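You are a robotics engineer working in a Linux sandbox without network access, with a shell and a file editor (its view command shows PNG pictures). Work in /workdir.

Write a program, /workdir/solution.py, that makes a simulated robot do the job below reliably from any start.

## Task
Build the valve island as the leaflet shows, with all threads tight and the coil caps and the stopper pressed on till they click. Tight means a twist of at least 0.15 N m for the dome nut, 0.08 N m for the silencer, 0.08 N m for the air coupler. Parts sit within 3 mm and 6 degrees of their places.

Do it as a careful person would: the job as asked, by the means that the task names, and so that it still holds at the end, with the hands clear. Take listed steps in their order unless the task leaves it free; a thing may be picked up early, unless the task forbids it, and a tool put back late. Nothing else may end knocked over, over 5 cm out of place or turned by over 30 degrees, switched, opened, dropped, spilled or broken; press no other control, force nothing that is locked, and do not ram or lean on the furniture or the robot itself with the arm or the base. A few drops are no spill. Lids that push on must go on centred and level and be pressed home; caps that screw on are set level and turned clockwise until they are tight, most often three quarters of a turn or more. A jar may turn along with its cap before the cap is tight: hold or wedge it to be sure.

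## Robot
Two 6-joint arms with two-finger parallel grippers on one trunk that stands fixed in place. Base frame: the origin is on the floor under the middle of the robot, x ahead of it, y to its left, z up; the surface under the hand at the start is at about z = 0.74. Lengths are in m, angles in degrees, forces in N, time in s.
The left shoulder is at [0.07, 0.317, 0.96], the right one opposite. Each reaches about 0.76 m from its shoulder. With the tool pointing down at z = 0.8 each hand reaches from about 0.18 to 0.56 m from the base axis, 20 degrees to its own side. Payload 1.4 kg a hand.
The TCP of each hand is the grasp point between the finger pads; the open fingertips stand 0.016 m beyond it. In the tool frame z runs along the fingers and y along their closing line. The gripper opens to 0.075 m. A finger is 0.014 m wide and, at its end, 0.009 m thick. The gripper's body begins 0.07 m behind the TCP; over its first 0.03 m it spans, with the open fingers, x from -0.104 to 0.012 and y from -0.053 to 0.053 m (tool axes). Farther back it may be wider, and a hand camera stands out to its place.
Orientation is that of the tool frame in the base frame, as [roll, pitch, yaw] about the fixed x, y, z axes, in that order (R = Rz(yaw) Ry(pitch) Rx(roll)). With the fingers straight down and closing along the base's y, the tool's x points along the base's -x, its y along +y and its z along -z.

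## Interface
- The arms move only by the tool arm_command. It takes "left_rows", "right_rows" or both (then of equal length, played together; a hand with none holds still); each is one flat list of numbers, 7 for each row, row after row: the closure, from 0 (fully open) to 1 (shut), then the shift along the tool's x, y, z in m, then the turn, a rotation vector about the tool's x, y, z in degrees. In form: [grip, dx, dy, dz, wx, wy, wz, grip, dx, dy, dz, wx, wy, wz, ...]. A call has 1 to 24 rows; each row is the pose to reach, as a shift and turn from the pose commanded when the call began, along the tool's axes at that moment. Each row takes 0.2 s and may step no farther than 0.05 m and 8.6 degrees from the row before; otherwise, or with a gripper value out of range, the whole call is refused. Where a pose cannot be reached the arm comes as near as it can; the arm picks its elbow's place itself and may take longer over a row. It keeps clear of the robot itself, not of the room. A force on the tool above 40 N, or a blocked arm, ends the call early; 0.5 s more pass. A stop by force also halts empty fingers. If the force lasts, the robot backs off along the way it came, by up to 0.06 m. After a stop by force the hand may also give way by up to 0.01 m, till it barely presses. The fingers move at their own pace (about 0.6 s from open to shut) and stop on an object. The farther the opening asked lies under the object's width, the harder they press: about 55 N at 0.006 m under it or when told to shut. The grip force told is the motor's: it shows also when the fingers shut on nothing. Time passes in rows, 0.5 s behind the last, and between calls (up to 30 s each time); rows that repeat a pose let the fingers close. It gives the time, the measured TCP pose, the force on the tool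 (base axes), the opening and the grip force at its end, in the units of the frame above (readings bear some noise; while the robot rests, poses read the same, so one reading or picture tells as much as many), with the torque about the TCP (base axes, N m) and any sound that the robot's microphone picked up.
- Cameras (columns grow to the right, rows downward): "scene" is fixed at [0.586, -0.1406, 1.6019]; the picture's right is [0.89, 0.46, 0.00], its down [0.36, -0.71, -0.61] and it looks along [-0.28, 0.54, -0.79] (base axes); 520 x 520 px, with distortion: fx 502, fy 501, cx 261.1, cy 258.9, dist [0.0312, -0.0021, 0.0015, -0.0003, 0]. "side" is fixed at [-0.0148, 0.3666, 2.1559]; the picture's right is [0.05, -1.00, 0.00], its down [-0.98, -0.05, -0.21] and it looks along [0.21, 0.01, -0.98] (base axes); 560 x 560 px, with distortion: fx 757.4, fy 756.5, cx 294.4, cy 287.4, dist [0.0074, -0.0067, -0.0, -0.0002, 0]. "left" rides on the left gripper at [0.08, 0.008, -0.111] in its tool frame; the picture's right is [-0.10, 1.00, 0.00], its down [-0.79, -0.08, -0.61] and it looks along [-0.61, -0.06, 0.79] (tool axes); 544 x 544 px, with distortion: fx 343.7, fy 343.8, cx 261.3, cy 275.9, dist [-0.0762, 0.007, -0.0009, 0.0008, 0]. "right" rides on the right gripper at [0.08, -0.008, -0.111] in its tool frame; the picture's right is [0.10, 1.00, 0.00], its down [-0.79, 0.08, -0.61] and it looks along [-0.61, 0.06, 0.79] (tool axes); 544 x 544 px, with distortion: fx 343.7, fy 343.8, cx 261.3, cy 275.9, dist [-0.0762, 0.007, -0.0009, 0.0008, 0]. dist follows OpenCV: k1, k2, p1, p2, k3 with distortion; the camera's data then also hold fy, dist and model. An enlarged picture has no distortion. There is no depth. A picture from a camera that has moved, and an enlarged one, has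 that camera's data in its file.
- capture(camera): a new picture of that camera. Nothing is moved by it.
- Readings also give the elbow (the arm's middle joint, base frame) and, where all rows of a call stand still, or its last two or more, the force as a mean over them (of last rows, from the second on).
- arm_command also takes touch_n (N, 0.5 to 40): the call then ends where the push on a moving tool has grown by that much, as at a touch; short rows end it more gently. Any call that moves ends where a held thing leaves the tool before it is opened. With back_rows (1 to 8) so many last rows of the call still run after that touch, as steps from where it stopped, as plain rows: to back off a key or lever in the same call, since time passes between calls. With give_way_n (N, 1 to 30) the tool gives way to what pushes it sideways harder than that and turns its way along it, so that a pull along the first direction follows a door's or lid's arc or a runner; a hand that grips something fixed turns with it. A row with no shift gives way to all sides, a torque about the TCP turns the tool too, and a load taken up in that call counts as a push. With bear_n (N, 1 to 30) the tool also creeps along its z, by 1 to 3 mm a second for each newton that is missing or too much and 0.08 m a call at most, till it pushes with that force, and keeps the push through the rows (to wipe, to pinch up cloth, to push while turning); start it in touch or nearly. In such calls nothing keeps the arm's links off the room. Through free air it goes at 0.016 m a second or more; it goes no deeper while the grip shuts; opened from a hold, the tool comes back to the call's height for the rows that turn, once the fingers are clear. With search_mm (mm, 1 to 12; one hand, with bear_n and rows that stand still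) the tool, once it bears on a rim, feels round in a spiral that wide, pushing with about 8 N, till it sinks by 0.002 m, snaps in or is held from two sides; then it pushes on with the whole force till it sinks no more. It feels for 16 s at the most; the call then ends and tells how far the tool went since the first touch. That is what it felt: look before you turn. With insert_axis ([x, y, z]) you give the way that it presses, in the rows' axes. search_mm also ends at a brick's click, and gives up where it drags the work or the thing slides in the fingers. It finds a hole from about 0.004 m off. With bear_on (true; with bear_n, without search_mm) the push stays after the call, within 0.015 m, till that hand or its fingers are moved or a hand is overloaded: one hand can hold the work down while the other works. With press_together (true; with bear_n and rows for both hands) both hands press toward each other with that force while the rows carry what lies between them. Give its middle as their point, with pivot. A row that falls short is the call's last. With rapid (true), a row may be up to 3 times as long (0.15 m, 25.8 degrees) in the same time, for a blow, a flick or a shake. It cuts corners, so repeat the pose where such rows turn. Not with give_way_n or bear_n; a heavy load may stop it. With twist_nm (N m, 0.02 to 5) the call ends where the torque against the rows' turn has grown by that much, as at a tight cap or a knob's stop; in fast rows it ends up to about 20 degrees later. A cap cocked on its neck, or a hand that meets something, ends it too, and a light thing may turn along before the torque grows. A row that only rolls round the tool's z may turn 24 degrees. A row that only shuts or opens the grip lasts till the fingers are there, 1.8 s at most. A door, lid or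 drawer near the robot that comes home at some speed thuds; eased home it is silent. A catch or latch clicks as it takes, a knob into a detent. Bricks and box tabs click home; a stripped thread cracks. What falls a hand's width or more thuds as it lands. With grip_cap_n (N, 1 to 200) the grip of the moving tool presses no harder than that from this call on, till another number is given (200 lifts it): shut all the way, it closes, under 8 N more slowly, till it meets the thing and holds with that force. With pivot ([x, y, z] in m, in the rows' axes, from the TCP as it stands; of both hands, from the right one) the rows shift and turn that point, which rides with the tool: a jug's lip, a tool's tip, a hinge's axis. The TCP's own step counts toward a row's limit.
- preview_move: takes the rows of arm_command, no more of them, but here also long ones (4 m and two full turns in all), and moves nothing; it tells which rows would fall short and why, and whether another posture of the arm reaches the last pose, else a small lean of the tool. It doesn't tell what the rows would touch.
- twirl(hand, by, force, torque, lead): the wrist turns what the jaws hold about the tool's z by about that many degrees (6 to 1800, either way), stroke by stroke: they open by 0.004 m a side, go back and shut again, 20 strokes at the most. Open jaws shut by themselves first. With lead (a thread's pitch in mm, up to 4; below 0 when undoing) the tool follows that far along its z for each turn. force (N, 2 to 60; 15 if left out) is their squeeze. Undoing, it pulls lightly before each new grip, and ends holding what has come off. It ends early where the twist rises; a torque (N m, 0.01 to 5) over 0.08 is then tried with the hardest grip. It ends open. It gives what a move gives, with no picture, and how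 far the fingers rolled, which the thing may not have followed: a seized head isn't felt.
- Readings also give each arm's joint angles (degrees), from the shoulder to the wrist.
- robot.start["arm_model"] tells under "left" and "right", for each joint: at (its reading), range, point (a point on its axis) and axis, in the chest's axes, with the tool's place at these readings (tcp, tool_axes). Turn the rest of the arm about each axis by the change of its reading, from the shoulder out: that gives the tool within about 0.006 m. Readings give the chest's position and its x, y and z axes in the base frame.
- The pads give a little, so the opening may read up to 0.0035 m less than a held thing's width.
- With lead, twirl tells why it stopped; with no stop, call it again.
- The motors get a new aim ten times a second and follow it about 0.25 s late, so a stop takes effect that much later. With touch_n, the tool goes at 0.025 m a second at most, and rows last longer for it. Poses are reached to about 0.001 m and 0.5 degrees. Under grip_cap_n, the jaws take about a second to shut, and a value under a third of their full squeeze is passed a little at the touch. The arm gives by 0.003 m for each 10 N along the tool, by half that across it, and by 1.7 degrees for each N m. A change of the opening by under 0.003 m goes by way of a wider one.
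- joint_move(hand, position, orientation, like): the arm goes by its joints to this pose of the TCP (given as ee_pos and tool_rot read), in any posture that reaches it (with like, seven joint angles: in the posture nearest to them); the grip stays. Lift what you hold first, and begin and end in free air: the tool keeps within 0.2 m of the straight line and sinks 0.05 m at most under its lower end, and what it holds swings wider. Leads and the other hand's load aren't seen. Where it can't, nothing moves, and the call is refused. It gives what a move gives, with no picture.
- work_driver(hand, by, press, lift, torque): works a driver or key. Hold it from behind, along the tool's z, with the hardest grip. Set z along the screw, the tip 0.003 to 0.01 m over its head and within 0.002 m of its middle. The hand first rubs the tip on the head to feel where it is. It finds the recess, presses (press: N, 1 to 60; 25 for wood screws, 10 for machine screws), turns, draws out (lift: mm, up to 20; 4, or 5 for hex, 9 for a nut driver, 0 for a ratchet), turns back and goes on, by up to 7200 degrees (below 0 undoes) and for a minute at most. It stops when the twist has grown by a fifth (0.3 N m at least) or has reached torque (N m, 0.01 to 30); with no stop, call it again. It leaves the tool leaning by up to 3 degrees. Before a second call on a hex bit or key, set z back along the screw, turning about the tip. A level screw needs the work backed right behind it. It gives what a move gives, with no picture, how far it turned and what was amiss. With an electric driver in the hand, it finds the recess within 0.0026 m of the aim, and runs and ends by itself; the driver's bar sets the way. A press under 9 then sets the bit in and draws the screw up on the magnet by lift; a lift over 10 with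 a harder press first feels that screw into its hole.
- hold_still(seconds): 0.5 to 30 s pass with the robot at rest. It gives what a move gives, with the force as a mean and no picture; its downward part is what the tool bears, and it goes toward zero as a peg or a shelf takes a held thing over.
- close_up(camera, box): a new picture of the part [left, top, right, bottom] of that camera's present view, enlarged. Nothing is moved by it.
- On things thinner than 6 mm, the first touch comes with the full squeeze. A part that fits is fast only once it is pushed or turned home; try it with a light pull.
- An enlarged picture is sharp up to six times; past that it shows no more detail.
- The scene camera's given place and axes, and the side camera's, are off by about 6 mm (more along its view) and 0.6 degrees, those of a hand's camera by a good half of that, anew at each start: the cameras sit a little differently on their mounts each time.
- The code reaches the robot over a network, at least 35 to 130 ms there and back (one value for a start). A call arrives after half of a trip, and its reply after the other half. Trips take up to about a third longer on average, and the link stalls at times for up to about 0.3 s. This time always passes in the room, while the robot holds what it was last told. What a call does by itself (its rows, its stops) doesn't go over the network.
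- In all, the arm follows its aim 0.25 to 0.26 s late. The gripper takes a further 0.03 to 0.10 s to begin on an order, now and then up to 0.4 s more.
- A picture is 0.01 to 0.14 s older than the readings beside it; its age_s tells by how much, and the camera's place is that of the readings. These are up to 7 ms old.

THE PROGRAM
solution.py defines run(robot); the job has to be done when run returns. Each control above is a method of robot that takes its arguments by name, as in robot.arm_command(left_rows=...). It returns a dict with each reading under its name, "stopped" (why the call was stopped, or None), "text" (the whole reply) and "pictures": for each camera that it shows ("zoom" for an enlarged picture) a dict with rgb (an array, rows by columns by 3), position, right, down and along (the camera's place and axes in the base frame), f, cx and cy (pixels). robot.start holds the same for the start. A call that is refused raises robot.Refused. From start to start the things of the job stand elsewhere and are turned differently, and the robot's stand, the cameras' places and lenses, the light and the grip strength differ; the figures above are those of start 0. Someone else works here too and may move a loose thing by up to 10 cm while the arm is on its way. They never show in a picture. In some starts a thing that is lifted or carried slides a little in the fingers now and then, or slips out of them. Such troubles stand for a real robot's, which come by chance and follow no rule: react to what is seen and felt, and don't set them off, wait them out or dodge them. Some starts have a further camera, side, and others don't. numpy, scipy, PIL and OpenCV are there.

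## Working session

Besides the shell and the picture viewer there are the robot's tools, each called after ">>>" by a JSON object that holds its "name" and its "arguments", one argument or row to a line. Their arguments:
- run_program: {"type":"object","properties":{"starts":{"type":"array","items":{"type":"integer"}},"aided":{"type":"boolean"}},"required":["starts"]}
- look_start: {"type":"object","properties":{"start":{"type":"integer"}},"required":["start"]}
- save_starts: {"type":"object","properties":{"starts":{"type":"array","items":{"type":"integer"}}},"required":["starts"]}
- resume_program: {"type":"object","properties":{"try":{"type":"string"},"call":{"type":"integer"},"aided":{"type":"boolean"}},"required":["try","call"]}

Start 0 reads:
clock: 0.0
left_ee_pos: [0.157, 0.5456, 0.9627]
left_tool_rot: [179.4, 0.1, -179.4]
left_ft_force: [0.0, 0.7, -0.2]
left_moment: [-0.01, 0.0, 0.0]
left_gripper_width: 0.0749
left_gripper_force: 0.1
left_joint angles: [-60.2, 2.2, 0.0, 106.2, 71.0, 90.3, -59.6]
left_elbow: [0.0741, 0.3275, 1.2233]
right_ee_pos: [0.2681, 0.0201, 0.963]
right_tool_rot: [179.7, -0.6, -179.0]
right_ft_force: [-0.1, -0.1, 0.4]
right_moment: [-0.02, 0.03, 0.01]
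right_gripper_width: 0.0749
right_gripper_force: 0.1
right_joint angles: [51.6, 31.3, 0.0, 68.6, 80.2, 89.4, 50.6]
right_elbow: [0.1609, -0.1741, 1.1882]
chest position: [0.0001, 0.0003, 0.9601]
chest axes: [[1.0, 0.0, 0.0], [0.0, 1.0, 0.0], [0.0, 0.0, 1.0]]
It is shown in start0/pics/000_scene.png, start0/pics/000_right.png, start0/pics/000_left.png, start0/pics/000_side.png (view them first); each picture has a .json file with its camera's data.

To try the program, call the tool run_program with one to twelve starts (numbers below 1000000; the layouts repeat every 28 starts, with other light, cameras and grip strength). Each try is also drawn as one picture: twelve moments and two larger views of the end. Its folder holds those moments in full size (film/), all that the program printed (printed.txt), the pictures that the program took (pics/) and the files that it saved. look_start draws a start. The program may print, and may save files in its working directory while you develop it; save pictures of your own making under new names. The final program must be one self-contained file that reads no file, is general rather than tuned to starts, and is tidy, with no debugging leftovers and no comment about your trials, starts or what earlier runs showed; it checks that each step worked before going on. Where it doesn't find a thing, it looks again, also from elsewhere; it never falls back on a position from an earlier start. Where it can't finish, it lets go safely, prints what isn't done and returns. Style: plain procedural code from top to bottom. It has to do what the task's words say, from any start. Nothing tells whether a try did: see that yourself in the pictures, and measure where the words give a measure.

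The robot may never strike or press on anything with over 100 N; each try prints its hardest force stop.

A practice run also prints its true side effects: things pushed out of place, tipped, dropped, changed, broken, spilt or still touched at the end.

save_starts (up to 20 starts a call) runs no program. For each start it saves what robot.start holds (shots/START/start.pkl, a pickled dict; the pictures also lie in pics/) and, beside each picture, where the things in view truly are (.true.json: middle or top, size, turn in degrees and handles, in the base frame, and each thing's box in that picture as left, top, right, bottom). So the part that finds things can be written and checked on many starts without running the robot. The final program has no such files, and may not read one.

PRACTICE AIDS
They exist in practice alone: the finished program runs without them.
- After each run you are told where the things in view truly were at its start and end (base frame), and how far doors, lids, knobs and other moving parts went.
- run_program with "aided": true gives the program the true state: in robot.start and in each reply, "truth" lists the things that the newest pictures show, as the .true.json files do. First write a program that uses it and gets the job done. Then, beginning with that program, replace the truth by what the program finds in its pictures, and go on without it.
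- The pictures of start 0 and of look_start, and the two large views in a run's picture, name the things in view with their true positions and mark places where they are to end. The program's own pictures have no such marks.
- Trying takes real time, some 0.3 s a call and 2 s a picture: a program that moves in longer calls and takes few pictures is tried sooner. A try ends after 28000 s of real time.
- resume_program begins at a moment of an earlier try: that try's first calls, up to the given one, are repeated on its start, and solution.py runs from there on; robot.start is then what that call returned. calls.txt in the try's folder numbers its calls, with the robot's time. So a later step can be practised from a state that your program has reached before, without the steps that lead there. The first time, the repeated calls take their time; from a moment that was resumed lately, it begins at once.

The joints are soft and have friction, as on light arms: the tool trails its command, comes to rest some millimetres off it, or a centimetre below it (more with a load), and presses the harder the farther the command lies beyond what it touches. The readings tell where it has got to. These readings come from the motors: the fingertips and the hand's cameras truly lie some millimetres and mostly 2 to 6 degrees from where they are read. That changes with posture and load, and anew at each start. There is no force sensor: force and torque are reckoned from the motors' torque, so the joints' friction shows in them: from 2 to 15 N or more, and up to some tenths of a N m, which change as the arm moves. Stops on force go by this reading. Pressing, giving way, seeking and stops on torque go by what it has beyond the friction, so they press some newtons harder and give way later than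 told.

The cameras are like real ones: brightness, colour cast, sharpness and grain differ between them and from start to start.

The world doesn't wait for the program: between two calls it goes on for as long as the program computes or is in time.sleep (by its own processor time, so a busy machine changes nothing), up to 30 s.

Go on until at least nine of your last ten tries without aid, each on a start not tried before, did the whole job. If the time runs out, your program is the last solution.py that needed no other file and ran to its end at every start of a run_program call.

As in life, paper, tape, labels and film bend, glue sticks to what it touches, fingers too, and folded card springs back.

```bash
cd /workdir; ls -laR . | head -60; nproc; free -g; python3 -c "import cv2, numpy, scipy; print(cv2.__version__, numpy.__version__, scipy.__version__)"
```

```text
.:
total 16
drwxr-xr-x  4 agent agent 4096 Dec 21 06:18 .
drwxr-xr-x 22 root  root  4096 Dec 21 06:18 ..
drwxr-xr-x  2 agent agent 4096 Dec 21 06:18 pics
drwxr-xr-x  3 agent agent 4096 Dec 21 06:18 start0

./pics:
total 8
drwxr-xr-x 2 agent agent 4096 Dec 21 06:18 .
drwxr-xr-x 4 agent agent 4096 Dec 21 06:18 ..

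./start0:
total 12
drwxr-xr-x 3 agent agent 4096 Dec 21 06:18 .
drwxr-xr-x 4 agent agent 4096 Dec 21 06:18 ..
drwxr-xr-x 2 agent agent 4096 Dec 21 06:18 pics

./start0/pics:
total 1456
drwxr-xr-x 2 agent agent   4096 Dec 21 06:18 .
drwxr-xr-x 3 agent agent   4096 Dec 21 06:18 ..
-rw-r--r-- 1 agent agent    276 Jan  1  1970 000_left.json
-rw-r--r-- 1 agent agent 358320 Jan  1  1970 000_left.png
-rw-r--r-- 1 agent agent    273 Jan  1  1970 000_right.json
-rw-r--r-- 1 agent agent 340408 Jan  1  1970 000_right.png
-rw-r--r-- 1 agent agent    275 Jan  1  1970 000_scene.json
-rw-r--r-- 1 agent agent 375722 Jan  1  1970 000_scene.png
-rw-r--r-- 1 agent agent    275 Jan  1  1970 000_side.json
-rw-r--r-- 1 agent agent 381173 Jan  1  1970 000_side.png
2
               total        used        free      shared  buff/cache   available
Mem:               3           0           3           0           0           3
Swap:              0           0           0
4.12.0 2.3.5 1.16.1
```

View /workdir/start0/pics/000_scene.png

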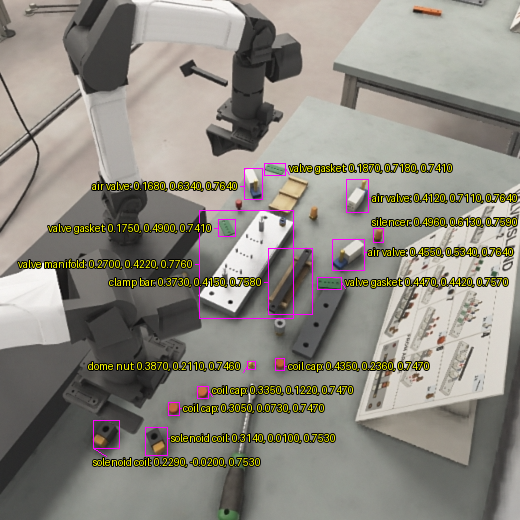

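View /workdir/start0/pics/000_right.png

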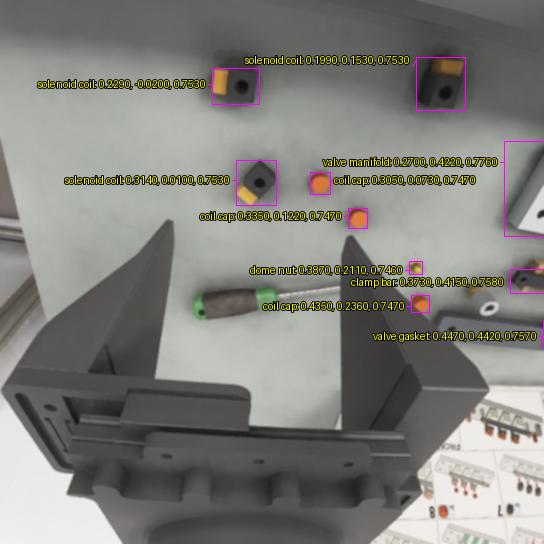

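View /workdir/start0/pics/000_left.png

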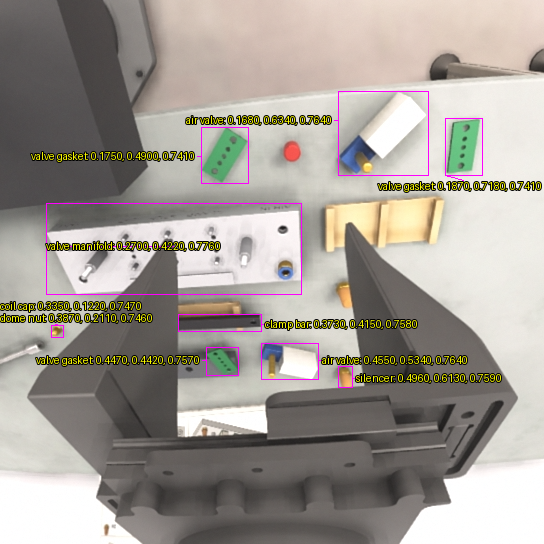

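View /workdir/start0/pics/000_side.png

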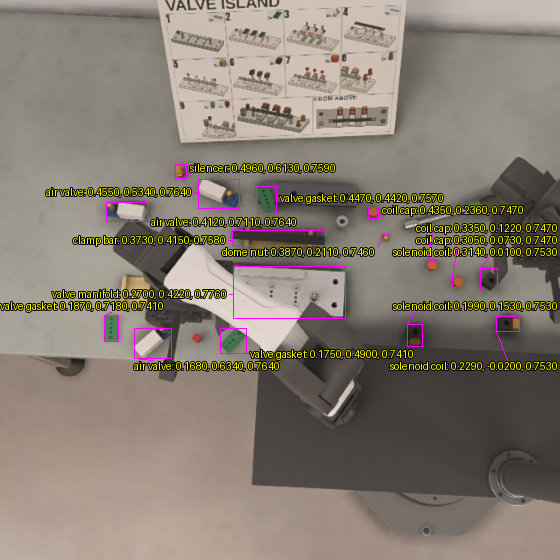

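>>> {"name": "save_starts", "arguments": {
  "starts": [0,1,2,3,4,5,6,7,8,9,10,11,12,13,14,15,16,17,18,19]
}}

```text
shots/0: start.pkl, pics/000_scene.true.json, pics/000_right.true.json, pics/000_left.true.json, pics/000_side.true.json
shots/1: start.pkl, pics/000_scene.true.json, pics/000_right.true.json, pics/000_left.true.json, pics/000_side.true.json
shots/2: start.pkl, pics/000_scene.true.json, pics/000_right.true.json, pics/000_left.true.json, pics/000_side.true.json
shots/3: start.pkl, pics/000_scene.true.json, pics/000_right.true.json, pics/000_left.true.json, pics/000_side.true.json
shots/4: start.pkl, pics/000_scene.true.json, pics/000_right.true.json, pics/000_left.true.json, pics/000_side.true.json
shots/5: start.pkl, pics/000_scene.true.json, pics/000_right.true.json, pics/000_left.true.json, pics/000_side.true.json
shots/6: start.pkl, pics/000_scene.true.json, pics/000_right.true.json, pics/000_left.true.json, pics/000_side.true.json
shots/7: start.pkl, pics/000_scene.true.json, pics/000_right.true.json, pics/000_left.true.json, pics/000_side.true.json
shots/8: start.pkl, pics/000_scene.true.json, pics/000_right.true.json, pics/000_left.true.json, pics/000_side.true.json
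shots/9: start.pkl, pics/000_scene.true.json, pics/000_right.true.json, pics/000_left.true.json, pics/000_side.true.json
shots/10: start.pkl, pics/000_scene.true.json, pics/000_right.true.json, pics/000_left.true.json, pics/000_side.true.json
shots/11: start.pkl, pics/000_scene.true.json, pics/000_right.true.json, pics/000_left.true.json, pics/000_side.true.json
shots/12: start.pkl, pics/000_scene.true.json, pics/000_right.true.json, pics/000_left.true.json, pics/000_side.true.json
shots/13: start.pkl, pics/000_scene.true.json, pics/000_right.true.json, pics/000_left.true.json, pics/000_side.true.json
shots/14: start.pkl, pics/000_scene.true.json, pics/000_right.true.json, pics/000_left.true.json, pics/000_side.true.json
shots/15: start.pkl, pics/000_scene.true.json, pics/000_right.true.json, pics/000_left.true.json, pics/000_side.true.json
shots/16: start.pkl, pics/000_scene.true.json, pics/000_right.true.json, pics/000_left.true.json, pics/000_side.true.json
shots/17: start.pkl, pics/000_scene.true.json, pics/000_right.true.json, pics/000_left.true.json, pics/000_side.true.json
shots/18: start.pkl, pics/000_scene.true.json, pics/000_right.true.json, pics/000_left.true.json, pics/000_side.true.json
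shots/19: start.pkl, pics/000_scene.true.json, pics/000_right.true.json, pics/000_left.true.json, pics/000_side.true.json
```

```bash
cd /workdir; cat start0/pics/*.json; ls shots shots/0 shots/0/pics; python3 -c "
import pickle
d=pickle.load(open('shots/0/start.pkl','rb'))
for k,v in d.items():
    if k=='pictures':
        for c,p in v.items():
            print(c,{kk:(vv if kk!='rgb' else vv.shape) for kk,vv in p.items()})
    else: print(k,':',v)
"
```

```text
{"position": [0.077, 0.5513, 1.0738], "right": [0.0865, 0.9962, 0.0102], "down": [0.7878, -0.0747, 0.6114], "along": [0.6098, -0.0449, -0.7912], "f": 343.7, "cx": 261.3, "cy": 275.9, "fy": 343.8, "dist": [-0.0762, 0.007, -0.0009, 0.0008, 0], "model": "radial", "age_s": 0.028}{"position": [0.1893, 0.01, 1.0743], "right": [-0.1147, 0.9934, 0.0081], "down": [0.7913, 0.0865, 0.6054], "along": [0.6006, 0.0758, -0.796], "f": 343.7, "cx": 261.3, "cy": 275.9, "fy": 343.8, "dist": [-0.0762, 0.007, -0.0009, 0.0008, 0], "model": "radial", "age_s": 0.049}{"position": [0.586, -0.1406, 1.6019], "right": [0.8903, 0.4553, 0.0], "down": [0.361, -0.7059, -0.6094], "along": [-0.2775, 0.5426, -0.7929], "f": 502.0, "cx": 261.1, "cy": 258.9, "fy": 501.0, "dist": [0.0312, -0.0021, 0.0015, -0.0003, 0], "model": "radial", "age_s": 0.066}{"position": [-0.0148, 0.3666, 2.1559], "right": [0.0464, -0.9989, 0.0], "down": [-0.9774, -0.0454, -0.2062], "along": [0.206, 0.0096, -0.9785], "f": 757.4, "cx": 294.4, "cy": 287.4, "fy": 756.5, "dist": [0.0074, -0.0067, -0.0, -0.0002, 0], "model": "radial", "age_s": 0.088}shots:
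0
1
10
11
12
13
14
15
16
17
18
19
2
3
4
5
6
7
8
9

shots/0:
pics
start.pkl

shots/0/pics:
000_left.json
000_left.png
000_left.true.json
000_right.json
000_right.png
000_right.true.json
000_scene.json
000_scene.png
000_scene.true.json
000_side.json
000_side.png
000_side.true.json
stopped : None
text : clock: 0.0
left_ee_pos: [0.157, 0.5456, 0.9627]
left_tool_rot: [179.4, 0.1, -179.4]
left_ft_force: [0.0, 0.7, -0.2]
left_moment: [-0.01, 0.0, 0.0]
left_gripper_width: 0.0749
left_gripper_force: 0.1
left_joint angles: [-60.2, 2.2, 0.0, 106.2, 71.0, 90.3, -59.6]
left_elbow: [0.0741, 0.3275, 1.2233]
right_ee_pos: [0.2681, 0.0201, 0.963]
right_tool_rot: [179.7, -0.6, -179.0]
right_ft_force: [-0.1, -0.1, 0.4]
right_moment: [-0.02, 0.03, 0.01]
right_gripper_width: 0.0749
right_gripper_force: 0.1
right_joint angles: [51.6, 31.3, 0.0, 68.6, 80.2, 89.4, 50.6]
right_elbow: [0.1609, -0.1741, 1.1882]
chest position: [0.0001, 0.0003, 0.9601]
chest axes: [[1.0, 0.0, 0.0], [0.0, 1.0, 0.0], [0.0, 0.0, 1.0]]
clock : 0.0
left_ee_pos : [0.157, 0.5456, 0.9627]
left_tool_rot : [179.4, 0.1, -179.4]
left_ft_force : [0.0, 0.7, -0.2]
left_moment : [-0.01, 0.0, 0.0]
left_gripper_width : 0.0749
left_gripper_force : 0.1
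left_joint angles : [-60.2, 2.2, 0.0, 106.2, 71.0, 90.3, -59.6]
left_elbow : [0.0741, 0.3275, 1.2233]
right_ee_pos : [0.2681, 0.0201, 0.963]
right_tool_rot : [179.7, -0.6, -179.0]
right_ft_force : [-0.1, -0.1, 0.4]
right_moment : [-0.02, 0.03, 0.01]
right_gripper_width : 0.0749
right_gripper_force : 0.1
right_joint angles : [51.6, 31.3, 0.0, 68.6, 80.2, 89.4, 50.6]
right_elbow : [0.1609, -0.1741, 1.1882]
chest position : [0.0001, 0.0003, 0.9601]
chest axes : [[1.0, 0.0, 0.0], [0.0, 1.0, 0.0], [0.0, 0.0, 1.0]]
scene {'position': array([ 0.586 , -0.1406,  1.6019]), 'right': array([0.8903, 0.4553, 0.    ]), 'down': array([ 0.361 , -0.7059, -0.6094]), 'along': array([-0.2775,  0.5426, -0.7929]), 'f': 502.0, 'cx': 261.1, 'cy': 258.9, 'fy': 501.0, 'dist': array([ 0.0312, -0.0021,  0.0015, -0.0003,  0.    ]), 'model': 'radial', 'age_s': 0.066, 'rgb': (520, 520, 3)}
right {'position': array([0.1893, 0.01  , 1.0743]), 'right': array([-0.1147,  0.9934,  0.0081]), 'down': array([0.7913, 0.0865, 0.6054]), 'along': array([ 0.6006,  0.0758, -0.796 ]), 'f': 343.7, 'cx': 261.3, 'cy': 275.9, 'fy': 343.8, 'dist': array([-0.0762,  0.007 , -0.0009,  0.0008,  0.    ]), 'model': 'radial', 'age_s': 0.049, 'rgb': (544, 544, 3)}
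left {'position': array([0.077 , 0.5513, 1.0738]), 'right': array([0.0865, 0.9962, 0.0102]), 'down': array([ 0.7878, -0.0747,  0.6114]), 'along': array([ 0.6098, -0.0449, -0.7912]), 'f': 343.7, 'cx': 261.3, 'cy': 275.9, 'fy': 343.8, 'dist': array([-0.0762,  0.007 , -0.0009,  0.0008,  0.    ]), 'model': 'radial', 'age_s': 0.028, 'rgb': (544, 544, 3)}
side {'position': array([-0.0148,  0.3666,  2.1559]), 'right': array([ 0.0464, -0.9989,  0.    ]), 'down': array([-0.9774, -0.0454, -0.2062]), 'along': array([ 0.206 ,  0.0096, -0.9785]), 'f': 757.4, 'cx': 294.4, 'cy': 287.4, 'fy': 756.5, 'dist': array([ 0.0074, -0.0067, -0.    , -0.0002,  0.    ]), 'model': 'radial', 'age_s': 0.088, 'rgb': (560, 560, 3)}
```

```bash
cd /workdir; cat shots/0/pics/000_side.true.json; echo; cat shots/0/pics/000_scene.true.json | head -c 3000; python3 -c "
import pickle
d=pickle.load(open('shots/0/start.pkl','rb'))
print(d.keys())
"
```

```text
{"time_s": 0.0, "things": [{"name": "valve manifold", "centre": [0.27, 0.422, 0.776], "size": [0.27, 0.084, 0.072], "yaw": -91.0, "tilt": 0, "foot_top_z": [0.74, 0.812], "box": [233, 266, 345, 318]}, {"name": "valve gasket", "centre": [0.175, 0.49, 0.741], "size": [0.024, 0.048, 0.003], "yaw": 51.0, "tilt": 0, "foot_top_z": [0.74, 0.743], "box": [220, 328, 246, 353]}, {"name": "air valve", "centre": [0.455, 0.534, 0.764], "size": [0.022, 0.074, 0.048], "yaw": 159.0, "tilt": 0, "foot_top_z": [0.74, 0.788], "box": [198, 179, 239, 208]}, {"name": "solenoid coil", "centre": [0.199, 0.153, 0.753], "size": [0.022, 0.036, 0.026], "yaw": 94.0, "tilt": 0, "foot_top_z": [0.74, 0.766], "box": [407, 324, 422, 346]}, {"name": "valve gasket", "centre": [0.187, 0.718, 0.741], "size": [0.024, 0.048, 0.003], "yaw": -87.0, "tilt": 0, "foot_top_z": [0.74, 0.743], "box": [104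, 315, 118, 341]}, {"name": "air valve", "centre": [0.412, 0.711, 0.764], "size": [0.022, 0.074, 0.048], "yaw": -5.0, "tilt": 0, "foot_top_z": [0.74, 0.788], "box": [106, 202, 147, 221]}, {"name": "solenoid coil", "centre": [0.229, -0.02, 0.753], "size": [0.022, 0.036, 0.026], "yaw": 179.0, "tilt": 0, "foot_top_z": [0.74, 0.766], "box": [496, 316, 519, 331]}, {"name": "valve gasket", "centre": [0.447, 0.442, 0.757], "size": [0.024, 0.048, 0.003], "yaw": -69.0, "tilt": 0, "foot_top_z": [0.756, 0.759], "box": [257, 186, 276, 213]}, {"name": "air valve", "centre": [0.168, 0.634, 0.764], "size": [0.022, 0.074, 0.048], "yaw": -135.0, "tilt": 0, "foot_top_z": [0.74, 0.788], "box": [134, 328, 171, 358]}, {"name": "solenoid coil", "centre": [0.314, 0.01, 0.753], "size": [0.022, 0.036, 0.026], "yaw": -123.0, "tilt": 0, "foot_top_z": [0.74, 0.766], "box": [480, 268, 497, 291]}, {"name": "clamp bar", "centre": [0.373, 0.415, 0.758], "size": [0.178, 0.016, 0.008], "yaw": -91.0, "tilt": 0, "foot_top_z": [0.754, 0.762], "box": [232, 230, 325, 245]}, {"name": "coil cap", "centre": [0.435, 0.236, 0.747], "size": [0.018, 0.018, 0.013], "yaw": -56.0, "tilt": 0, "foot_top_z": [0.74, 0.753], "box": [368, 207, 378, 218]}, {"name": "coil cap", "centre": [0.305, 0.073, 0.747], "size": [0.018, 0.018, 0.013], "yaw": 100.0, "tilt": 0, "foot_top_z": [0.74, 0.753], "box": [452, 277, 463, 287]}, {"name": "coil cap", "centre": [0.335, 0.122, 0.747], "size": [0.018, 0.018, 0.013], "yaw": -54.0, "tilt": 0, "foot_top_z": [0.74, 0.753], "box": [427, 260, 437, 271]}, {"name": "dome nut", "centre": [0.387, 0.211, 0.746], "size": [0.014, 0.014, 0.013], "yaw": 150.0, "tilt": 0, "foot_top_z": [0.74, 0.753], "box": [381, 234, 389, 241]}, {"name": "silencer", "centre": [0.496, 0.613, 0.759], "size": [0.017, 0.02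, 0.038], "yaw": 55.0, "tilt": 0, "foot_top_z": [0.74, 0.778], "box": [175, 164, 186, 178]}]}
{"time_s": 0.0, "things": [{"name": "valve manifold", "centre": [0.27, 0.422, 0.776], "size": [0.27, 0.084, 0.072], "yaw": -91.0, "tilt": 0, "foot_top_z": [0.74, 0.812], "box": [199, 210, 293, 318]}, {"name": "valve gasket", "centre": [0.175, 0.49, 0.741], "size": [0.024, 0.048, 0.003], "yaw": 51.0, "tilt": 0, "foot_top_z": [0.74, 0.743], "box": [218, 219, 235, 236]}, {"name": "air valve", "centre": [0.455, 0.534, 0.764], "size": [0.022, 0.074, 0.048], "yaw": 159.0, "tilt": 0, "foot_top_z": [0.74, 0.788], "box": [332, 239, 364, 270]}, {"name": "solenoid coil", "centre": [0.199, 0.153, 0.753], "size": [0.022, 0.036, 0.026], "yaw": 94.0, "tilt": 0, "foot_top_z": [0.74, 0.766]}, {"name": "valve gasket", "centre": [0.187, 0.718, 0.741], "size": [0.024, 0.048, 0.003], "yaw": -87.0, "tilt": 0, "foot_top_z": [0.74, 0.743], "box": [264, 163, 285, 175]}, {"name": "air valve", "centre": [0.412, 0.711, 0.764], "size": [0.022, 0.074, 0.048], "yaw": -5.0, "tilt": 0, "foot_top_z": [0.74, 0.788], "box": [346, 179, 368, 212]}, {"name": "solenoid coil", "centre": [0.229, -0.02, 0.753], "size": [0.022, 0.036, 0.026], "yaw": 179.0, "tilt": 0, "foot_top_z": [0.74, 0.766], "box": [93, 420, 119, 448]}, {"name": "valve gasket", "centre": [0.447, 0.442, 0.757], "size": [0.024, 0.048, 0.003], "yaw": -69.0, "tilt": 0, "foot_top_z": [0.756, 0.759], "box": [317, 277, 341, 289]}, {"name": "air valve", "centre": [0.168, 0.634, 0.764], "size": [0.022, 0.074, 0.048], "yaw": -135.0, "tilt": 0, "foot_top_z": [0.74, 0.788], "box": [244, 168, 262, 199]}, {"name": "solenoid coil", "centre": [0.314, 0.01, 0.753], "size": [0.022, 0.036, 0.026], "yaw": -123.0, "tilt": 0, "foot_top_z": [0.74, 0.766], "box": [145, 427,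 167, 455]}, {"name": "clamp bar", "centre": [0.373, 0.415, 0.758], "size": [0.178, 0.016, 0.008], "yaw": -91.0, "tilt": 0, "foot_top_z": [0.754, 0.762], "box": [268, 248, 312, 314]}, {"name": "coil cap", "centre": [0.435, 0.236, 0.747], "size": [0.018, 0.018, 0.013], "yaw": -56.0, "tilt": 0, "foot_top_z": [0.74, 0.753], "box": [275, 358, 284, 370]}, {"name": "coil cap", "centre": [0.305, 0.073, 0.747], "size": [0.018, 0.018, 0.013], "yaw": 100.0, "tilt": 0, "foot_top_z": [0.74, 0.753], "box": [168, 402, 179, 415]}, {"name": "coil cap", "centre": [0.335, 0.122, 0.747], "size": [0.018, 0.018, 0.013], "yaw": -54.0, "tilt": 0, "foot_top_z": [0.74, 0.753], "box": [197, 386, 208, 398]}, {"name": "dome nut", "centre": [0.387, 0.211, 0.746], "size": [0.014, 0.014, 0.013], "yaw": 150.0, "tilt": 0, "foot_top_z": [0.74, 0.753], "box": [247, 361, 255, 369]}, {"name": "silencer", "centre": [0.496, 0.613, 0.759], "size": [0.017, 0.02, 0.038], "yaw": 55.0, "tilt": 0, "foot_top_z": [0.74, 0.778], "box": [373, 228, 383, 242]}]}dict_keys(['stopped', 'text', 'clock', 'left_ee_pos', 'left_tool_rot', 'left_ft_force', 'left_moment', 'left_gripper_width', 'left_gripper_force', 'left_joint angles', 'left_elbow', 'right_ee_pos', 'right_tool_rot', 'right_ft_force', 'right_moment', 'right_gripper_width', 'right_gripper_force', 'right_joint angles', 'right_elbow', 'chest position', 'chest axes', 'pictures'])
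```

>>> {"name": "save_starts", "arguments": {
  "starts": [20,21,22,23,24,25,26,27]
}}

```text
shots/20: start.pkl, pics/000_scene.true.json, pics/000_right.true.json, pics/000_left.true.json, pics/000_side.true.json
shots/21: start.pkl, pics/000_scene.true.json, pics/000_right.true.json, pics/000_left.true.json, pics/000_side.true.json
shots/22: start.pkl, pics/000_scene.true.json, pics/000_right.true.json, pics/000_left.true.json, pics/000_side.true.json
shots/23: start.pkl, pics/000_scene.true.json, pics/000_right.true.json, pics/000_left.true.json, pics/000_side.true.json
shots/24: start.pkl, pics/000_scene.true.json, pics/000_right.true.json, pics/000_left.true.json, pics/000_side.true.json
shots/25: start.pkl, pics/000_scene.true.json, pics/000_right.true.json, pics/000_left.true.json, pics/000_side.true.json
shots/26: start.pkl, pics/000_scene.true.json, pics/000_right.true.json, pics/000_left.true.json, pics/000_side.true.json
shots/27: start.pkl, pics/000_scene.true.json, pics/000_right.true.json, pics/000_left.true.json, pics/000_side.true.json
```

```bash
cd /workdir; cat > solution.py <<'EOF'
import numpy as np
def run(robot):
    print(robot.start.keys())
    print(robot.start.get("arm_model"))
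    print(robot.start.get("truth"))
    print([m for m in dir(robot) if not m.startswith('_')])
    r = robot.close_up(camera="side", box=[150,0,410,150])
    print({k:v for k,v in r.items() if k!='pictures'})
    print({k:v for k,v in r['pictures']['zoom'].items() if k!='rgb'}, r['pictures']['zoom']['rgb'].shape)
    for y in (5,50,92):
        for x in (160,240,320):
            robot.close_up(camera="side", box=[x,y,x+88,y+50])
    robot.close_up(camera="left", box=[40,150,310,340])
    robot.close_up(camera="left", box=[180,80,500,260])
    robot.close_up(camera="left", box=[170,270,370,400])
    robot.close_up(camera="scene", box=[190,150,400,380])
    robot.close_up(camera="right", box=[190,50,400,260])
    robot.close_up(camera="right", box=[380,230,544,370])
EOF
```

```text
(no output)
```

>>> {"name": "run_program", "arguments": {
  "starts": [0],
  "aided": true
}}

```text
start 0: the program ran to its end; ended at 2 s after 16 calls; force stops 0; side effects: none; picture: runs/003_start0/film.png
truly, at the start (base frame, m): valve manifold middle [0.27, 0.422, 0.776], turned -91.0 degrees; valve gasket middle [0.175, 0.49, 0.741], turned 51.0 degrees; air valve middle [0.455, 0.534, 0.764], turned 159.0 degrees; solenoid coil middle [0.199, 0.153, 0.753], turned 94.0 degrees; valve gasket middle [0.187, 0.718, 0.741], turned -87.0 degrees; air valve middle [0.412, 0.711, 0.764], turned -5.0 degrees; solenoid coil middle [0.229, -0.02, 0.753], turned 179.0 degrees; valve gasket middle [0.447, 0.442, 0.757], turned -69.0 degrees; air valve middle [0.168, 0.634, 0.764], turned -135.0 degrees; solenoid coil middle [0.314, 0.01, 0.753], turned -123.0 degrees; clamp bar middle [0.373, 0.415, 0.758], turned -91.0 degrees; coil cap middle [0.435, 0.236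, 0.747], turned -56.0 degrees; coil cap middle [0.305, 0.073, 0.747], turned 100.0 degrees; coil cap middle [0.335, 0.122, 0.747], turned -54.0 degrees; dome nut middle [0.387, 0.211, 0.746], turned 150.0 degrees; silencer middle [0.496, 0.613, 0.759], turned 55.0 degrees
truly, at the end (base frame, m): valve manifold middle [0.27, 0.422, 0.776], turned -91.0 degrees; valve gasket middle [0.175, 0.49, 0.741], turned 51.0 degrees; air valve middle [0.455, 0.534, 0.764], turned 159.0 degrees; solenoid coil middle [0.199, 0.153, 0.753], turned 94.0 degrees; valve gasket middle [0.187, 0.718, 0.741], turned -87.0 degrees; air valve middle [0.412, 0.711, 0.764], turned -5.0 degrees; solenoid coil middle [0.229, -0.02, 0.753], turned 179.0 degrees; valve gasket middle [0.447, 0.442, 0.757], turned -69.0 degrees; air valve middle [0.168, 0.634, 0.764], turned -135.0 degrees; solenoid coil middle [0.314, 0.01, 0.753], turned -123.0 degrees; clamp bar middle [0.373, 0.415, 0.758], turned -91.0 degrees; coil cap middle [0.435, 0.236, 0.747], turned -56.0 degrees; coil cap middle [0.305, 0.073, 0.747], turned 100.0 degrees; coil cap middle [0.335, 0.122, 0.747], turned -54.0 degrees; dome nut middle [0.387, 0.211, 0.746], turned 150.0 degrees; silencer middle [0.496, 0.613, 0.759], turned 55.0 degrees
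, 'centre': [0.27, 0.422, 0.776], 'size': [0.27, 0.084, 0.072], 'yaw': -91.0, 'tilt': 0, 'foot_top_z': [0.74, 0.812]}, {'name': 'valve gasket', 'centre': [0.175, 0.49, 0.741], 'size': [0.024, 0.048, 0.003], 'yaw': 51.0, 'tilt': 0, 'foot_top_z': [0.74, 0.743]}, {'name': 'air valve', 'centre': [0.455, 0.534, 0.764], 'size': [0.022, 0.074, 0.048], 'yaw': 159.0, 'tilt': 0, 'foot_top_z': [0.74, 0.788]}, {'name': 'solenoid coil', 'centre': [0.199, 0.153, 0.753], 'size': [0.022, 0.036, 0.026], 'yaw': 94.0, 'tilt': 0, 'foot_top_z': [0.74, 0.766]}, {'name': 'valve gasket', 'centre': [0.187, 0.718, 0.741], 'size': [0.024, 0.048, 0.003], 'yaw': -87.0, 'tilt': 0, 'foot_top_z': [0.74, 0.743]}, {'name': 'air valve', 'centre': [0.412, 0.711, 0.764], 'size': [0.022, 0.074, 0.048], 'yaw': -5.0, 'tilt': 0, 'foot_top_z': [0.74, 0.788]}, {'name': 'solenoid coil', 'centre': [0.229, -0.02, 0.753], 'size': [0.022, 0.036, 0.026], 'yaw': 179.0, 'tilt': 0, 'foot_top_z': [0.74, 0.766]}, {'name': 'valve gasket', 'centre': [0.447, 0.442, 0.757], 'size': [0.024, 0.048, 0.003], 'yaw': -69.0, 'tilt': 0, 'foot_top_z': [0.756, 0.759]}, {'name': 'air valve', 'centre': [0.168, 0.634, 0.764], 'size': [0.022, 0.074, 0.048], 'yaw': -135.0, 'tilt': 0, 'foot_top_z': [0.74, 0.788]}, {'name': 'solenoid coil', 'centre': [0.314, 0.01, 0.753], 'size': [0.022, 0.036, 0.026], 'yaw': -123.0, 'tilt': 0, 'foot_top_z': [0.74, 0.766]}, {'name': 'clamp bar', 'centre': [0.373, 0.415, 0.758], 'size': [0.178, 0.016, 0.008], 'yaw': -91.0, 'tilt': 0, 'foot_top_z': [0.754, 0.762]}, {'name': 'coil cap', 'centre': [0.435, 0.236, 0.747], 'size': [0.018, 0.018, 0.013], 'yaw': -56.0, 'tilt': 0, 'foot_top_z': [0.74, 0.753]}, {'name': 'coil cap', 'centre': [0.305, 0.073, 0.747], 'size': [0.018, 0.018, 0.013], 'yaw': 100.0, 'tilt': 0, 'foot_top_z':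 [0.74, 0.753]}, {'name': 'coil cap', 'centre': [0.335, 0.122, 0.747], 'size': [0.018, 0.018, 0.013], 'yaw': -54.0, 'tilt': 0, 'foot_top_z': [0.74, 0.753]}, {'name': 'dome nut', 'centre': [0.387, 0.211, 0.746], 'size': [0.014, 0.014, 0.013], 'yaw': 150.0, 'tilt': 0, 'foot_top_z': [0.74, 0.753]}, {'name': 'silencer', 'centre': [0.496, 0.613, 0.759], 'size': [0.017, 0.02, 0.038], 'yaw': 55.0, 'tilt': 0, 'foot_top_z': [0.74, 0.778]}]}
{'position': array([-0.0148,  0.3666,  2.1559]), 'right': array([ 0.0464, -0.9989,  0.    ]), 'down': array([-0.9774, -0.0454, -0.2062]), 'along': array([ 0.206 ,  0.0096, -0.9785]), 'f': 1632.0, 'cx': 310.9, 'cy': 635.0, 'age_s': 0.091} (560, 560, 3)
```

```bash
cd /workdir; ls -R runs/003_start0; head -c 5000 runs/003_start0/printed.txt; cat runs/003_start0/calls.txt
```

```text
runs/003_start0:
calls.txt
film
film.png
pics
printed.txt
solution.py

runs/003_start0/film:
00_0s.png
01_0s.png
02_0s.png
03_0s.png
04_0s.png
05_0s.png
06_2s.png
07_2s.png
08_2s.png
09_2s.png
10_2s.png
11_2s.png

runs/003_start0/pics:
000_left.json
000_left.png
000_right.json
000_right.png
000_scene.json
000_scene.png
000_side.json
000_side.png
001_zoom.json
001_zoom.png
002_zoom.json
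002_zoom.png
003_zoom.json
003_zoom.png
004_zoom.json
004_zoom.png
005_zoom.json
005_zoom.png
006_zoom.json
006_zoom.png
007_zoom.json
007_zoom.png
008_zoom.json
008_zoom.png
009_zoom.json
009_zoom.png
010_zoom.json
010_zoom.png
011_zoom.json
011_zoom.png
012_zoom.json
012_zoom.png
013_zoom.json
013_zoom.png
014_zoom.json
014_zoom.png
015_zoom.json
015_zoom.png
016_zoom.json
016_zoom.png
dict_keys(['stopped', 'text', 'clock', 'left_ee_pos', 'left_tool_rot', 'left_ft_force', 'left_moment', 'left_gripper_width', 'left_gripper_force', 'left_joint angles', 'left_elbow', 'right_ee_pos', 'right_tool_rot', 'right_ft_force', 'right_moment', 'right_gripper_width', 'right_gripper_force', 'right_joint angles', 'right_elbow', 'chest position', 'chest axes', 'truth', 'pictures', 'arm_model'])
{'left': {'at': [-60.2, 2.22, 0.0, 106.24, 71.04, 90.27, -59.56], 'range': [[-148.0, 173.0], [-88.0, 118.0], [0.0, 0.0], [2.0, 175.0], [-88.0, 88.0], [2.0, 178.0], [-118.0, 118.0]], 'point': [[0.06, 0.3, -0.0409], [0.07, 0.3173, 0.0], [0.07, 0.3173, 0.0], [0.0751, 0.3262, 0.2638], [0.2, 0.5444, 0.2431], [0.2199, 0.5792, 0.1694], [0.2003, 0.5453, 0.1338]], 'axis': [[0.0, 0.0, -1.0], [-0.8678, 0.497, 0.0], [0.0, 0.0, 0.0], [-0.8678, 0.497, 0.0], [-0.8678, 0.497, 0.0], [0.4969, 0.8677, 0.0086], [-0.0002, -0.0098, 1.0]], 'slides': [False, False, False, False, False, False, False], 'tcp': [0.1563, 0.5461, 0.0028], 'tool_axes': [[-0.9999, -0.0111, -0.0003], [-0.0111, 0.9999, 0.0098], [0.0002, 0.0098, -1.0]]}, 'right': {'at': [51.56, 31.26, 0.0, 68.61, 80.19, 89.35, 50.59], 'range': [[-148.0, 173.0], [-88.0, 118.0], [0.0, 0.0], [2.0, 175.0], [-88.0, 88.0], [2.0, 178.0], [-118.0, 118.0]], 'point': [[0.06, -0.3, -0.0409], [0.0724, -0.2843, 0.0], [0.0724, -0.2843, 0.0], [0.1576, -0.177, 0.2257], [0.314, 0.0201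, 0.2428], [0.3385, 0.051, 0.1687], [0.3137, 0.0203, 0.1335]], 'axis': [[0.0, 0.0, 1.0], [-0.7833, 0.6216, 0.0], [0.0, 0.0, 0.0], [-0.7833, 0.6216, 0.0], [-0.7833, 0.6216, 0.0], [-0.6216, -0.7833, 0.0011], [-0.0095, 0.0062, -0.9999]], 'slides': [False, False, False, False, False, False, False], 'tcp': [0.2684, 0.0203, 0.0029], 'tool_axes': [[-0.9998, -0.017, 0.0094], [-0.017, 0.9998, 0.0063], [-0.0095, 0.0062, -0.9999]]}}
[{'name': 'valve manifold', 'centre': [0.27, 0.422, 0.776], 'size': [0.27, 0.084, 0.072], 'yaw': -91.0, 'tilt': 0, 'foot_top_z': [0.74, 0.812]}, {'name': 'valve gasket', 'centre': [0.175, 0.49, 0.741], 'size': [0.024, 0.048, 0.003], 'yaw': 51.0, 'tilt': 0, 'foot_top_z': [0.74, 0.743]}, {'name': 'air valve', 'centre': [0.455, 0.534, 0.764], 'size': [0.022, 0.074, 0.048], 'yaw': 159.0, 'tilt': 0, 'foot_top_z': [0.74, 0.788]}, {'name': 'solenoid coil', 'centre': [0.199, 0.153, 0.753], 'size': [0.022, 0.036, 0.026], 'yaw': 94.0, 'tilt': 0, 'foot_top_z': [0.74, 0.766]}, {'name': 'valve gasket', 'centre': [0.187, 0.718, 0.741], 'size': [0.024, 0.048, 0.003], 'yaw': -87.0, 'tilt': 0, 'foot_top_z': [0.74, 0.743]}, {'name': 'air valve', 'centre': [0.412, 0.711, 0.764], 'size': [0.022, 0.074, 0.048], 'yaw': -5.0, 'tilt': 0, 'foot_top_z': [0.74, 0.788]}, {'name': 'solenoid coil', 'centre': [0.229, -0.02, 0.753], 'size': [0.022, 0.036, 0.026], 'yaw': 179.0, 'tilt': 0, 'foot_top_z': [0.74, 0.766]}, {'name': 'valve gasket', 'centre': [0.447, 0.442, 0.757], 'size': [0.024, 0.048, 0.003], 'yaw': -69.0, 'tilt': 0, 'foot_top_z': [0.756, 0.759]}, {'name': 'air valve', 'centre': [0.168, 0.634, 0.764], 'size': [0.022, 0.074, 0.048], 'yaw': -135.0, 'tilt': 0, 'foot_top_z': [0.74, 0.788]}, {'name': 'solenoid coil', 'centre': [0.314, 0.01, 0.753], 'size': [0.022, 0.036, 0.026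], 'yaw': -123.0, 'tilt': 0, 'foot_top_z': [0.74, 0.766]}, {'name': 'clamp bar', 'centre': [0.373, 0.415, 0.758], 'size': [0.178, 0.016, 0.008], 'yaw': -91.0, 'tilt': 0, 'foot_top_z': [0.754, 0.762]}, {'name': 'coil cap', 'centre': [0.435, 0.236, 0.747], 'size': [0.018, 0.018, 0.013], 'yaw': -56.0, 'tilt': 0, 'foot_top_z': [0.74, 0.753]}, {'name': 'coil cap', 'centre': [0.305, 0.073, 0.747], 'size': [0.018, 0.018, 0.013], 'yaw': 100.0, 'tilt': 0, 'foot_top_z': [0.74, 0.753]}, {'name': 'coil cap', 'centre': [0.335, 0.122, 0.747], 'size': [0.018, 0.018, 0.013], 'yaw': -54.0, 'tilt': 0, 'foot_top_z': [0.74, 0.753]}, {'name': 'dome nut', 'centre': [0.387, 0.211, 0.746], 'size': [0.014, 0.014, 0.013], 'yaw': 150.0, 'tilt': 0, 'foot_top_z': [0.74, 0.753]}, {'name': 'silencer', 'centre': [0.496, 0.613, 0.759], 'size': [0.017, 0.02, 0.038], 'yaw': 55.0, 'tilt': 0, 'foot_top_z': [0.74, 0.778]}]
['Refused', 'start']
{'stopped': None, 'text': '2.15 times; it has an f, cx and cy of its own', '2.15 times; it has an f, cx and cy of its own': '', 'truth': [{'name': 'valve manifold', 'centre': [0.27, 0.422, 0.776], 'size': [0.27, 0.084, 0.072], 'yaw': -91.0, 'tilt': 0, 'foot_top_z': [0.74, 0.812]}, {'name': 'valve gasket', 'centre': [0.175, 0.49, 0.741], 'size': [0.024, 0.048, 0.003], 'yaw': 51.0, 'tilt': 0, 'foot_top_z': [0.74, 0.743]}, {'name': 'air valve', 'centre': [0.455, 0.534, 0.764], 'size': [0.022, 0.074, 0.048], 'yaw': 159.0, 'tilt': 0, 'foot_top_z': [0.74, 0.788]}, {'name': 'solenoid coil', 'centre': [0.199, 0.153, 0.753], 'size': [0.022, 0.036, 0.026], 'yaw': 94.0, 'tilt': 0, 'foot_top_z': [0.74, 0.766]}, {'name': 'valve gasket', 'centre': [0.187, 0.718, 0.741], 'size': [0.024, 0.048, 0.003], 'yaw': -87.0, 'tilt': 0, 'foot_top_z': [0.74, 0.743]}, {'name': 'ai1 0.1 s close_up
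2 0.2 s close_up
3 0.3 s close_up
4 0.4 s close_up
5 0.4 s close_up
6 0.7 s close_up
7 0.8 s close_up
8 0.9 s close_up
9 1.0 s close_up
10 1.1 s close_up
11 1.2 s close_up
12 1.3 s close_up
13 1.4 s close_up
14 1.4 s close_up
15 1.5 s close_up
16 1.6 s close_up
```

```bash
cd /workdir; python3 -c "
import cv2,numpy as np
ims=[cv2.imread(f'runs/003_start0/pics/{i:03d}_zoom.png') for i in range(2,11)]
for k in range(3):
  cv2.imwrite(f'pics/leaf{k}.png',np.hstack([i[90:470] for i in ims[3*k:3*k+3]]))
ims=[cv2.imread(f'runs/003_start0/pics/{i:03d}_zoom.png') for i in range(11,17)]
ims=[cv2.resize(i,(544,544)) for i in ims]
cv2.imwrite('pics/z.png',np.vstack([np.hstack(ims[:3]),np.hstack(ims[3:])]))
"
```

```text
(no output)
```

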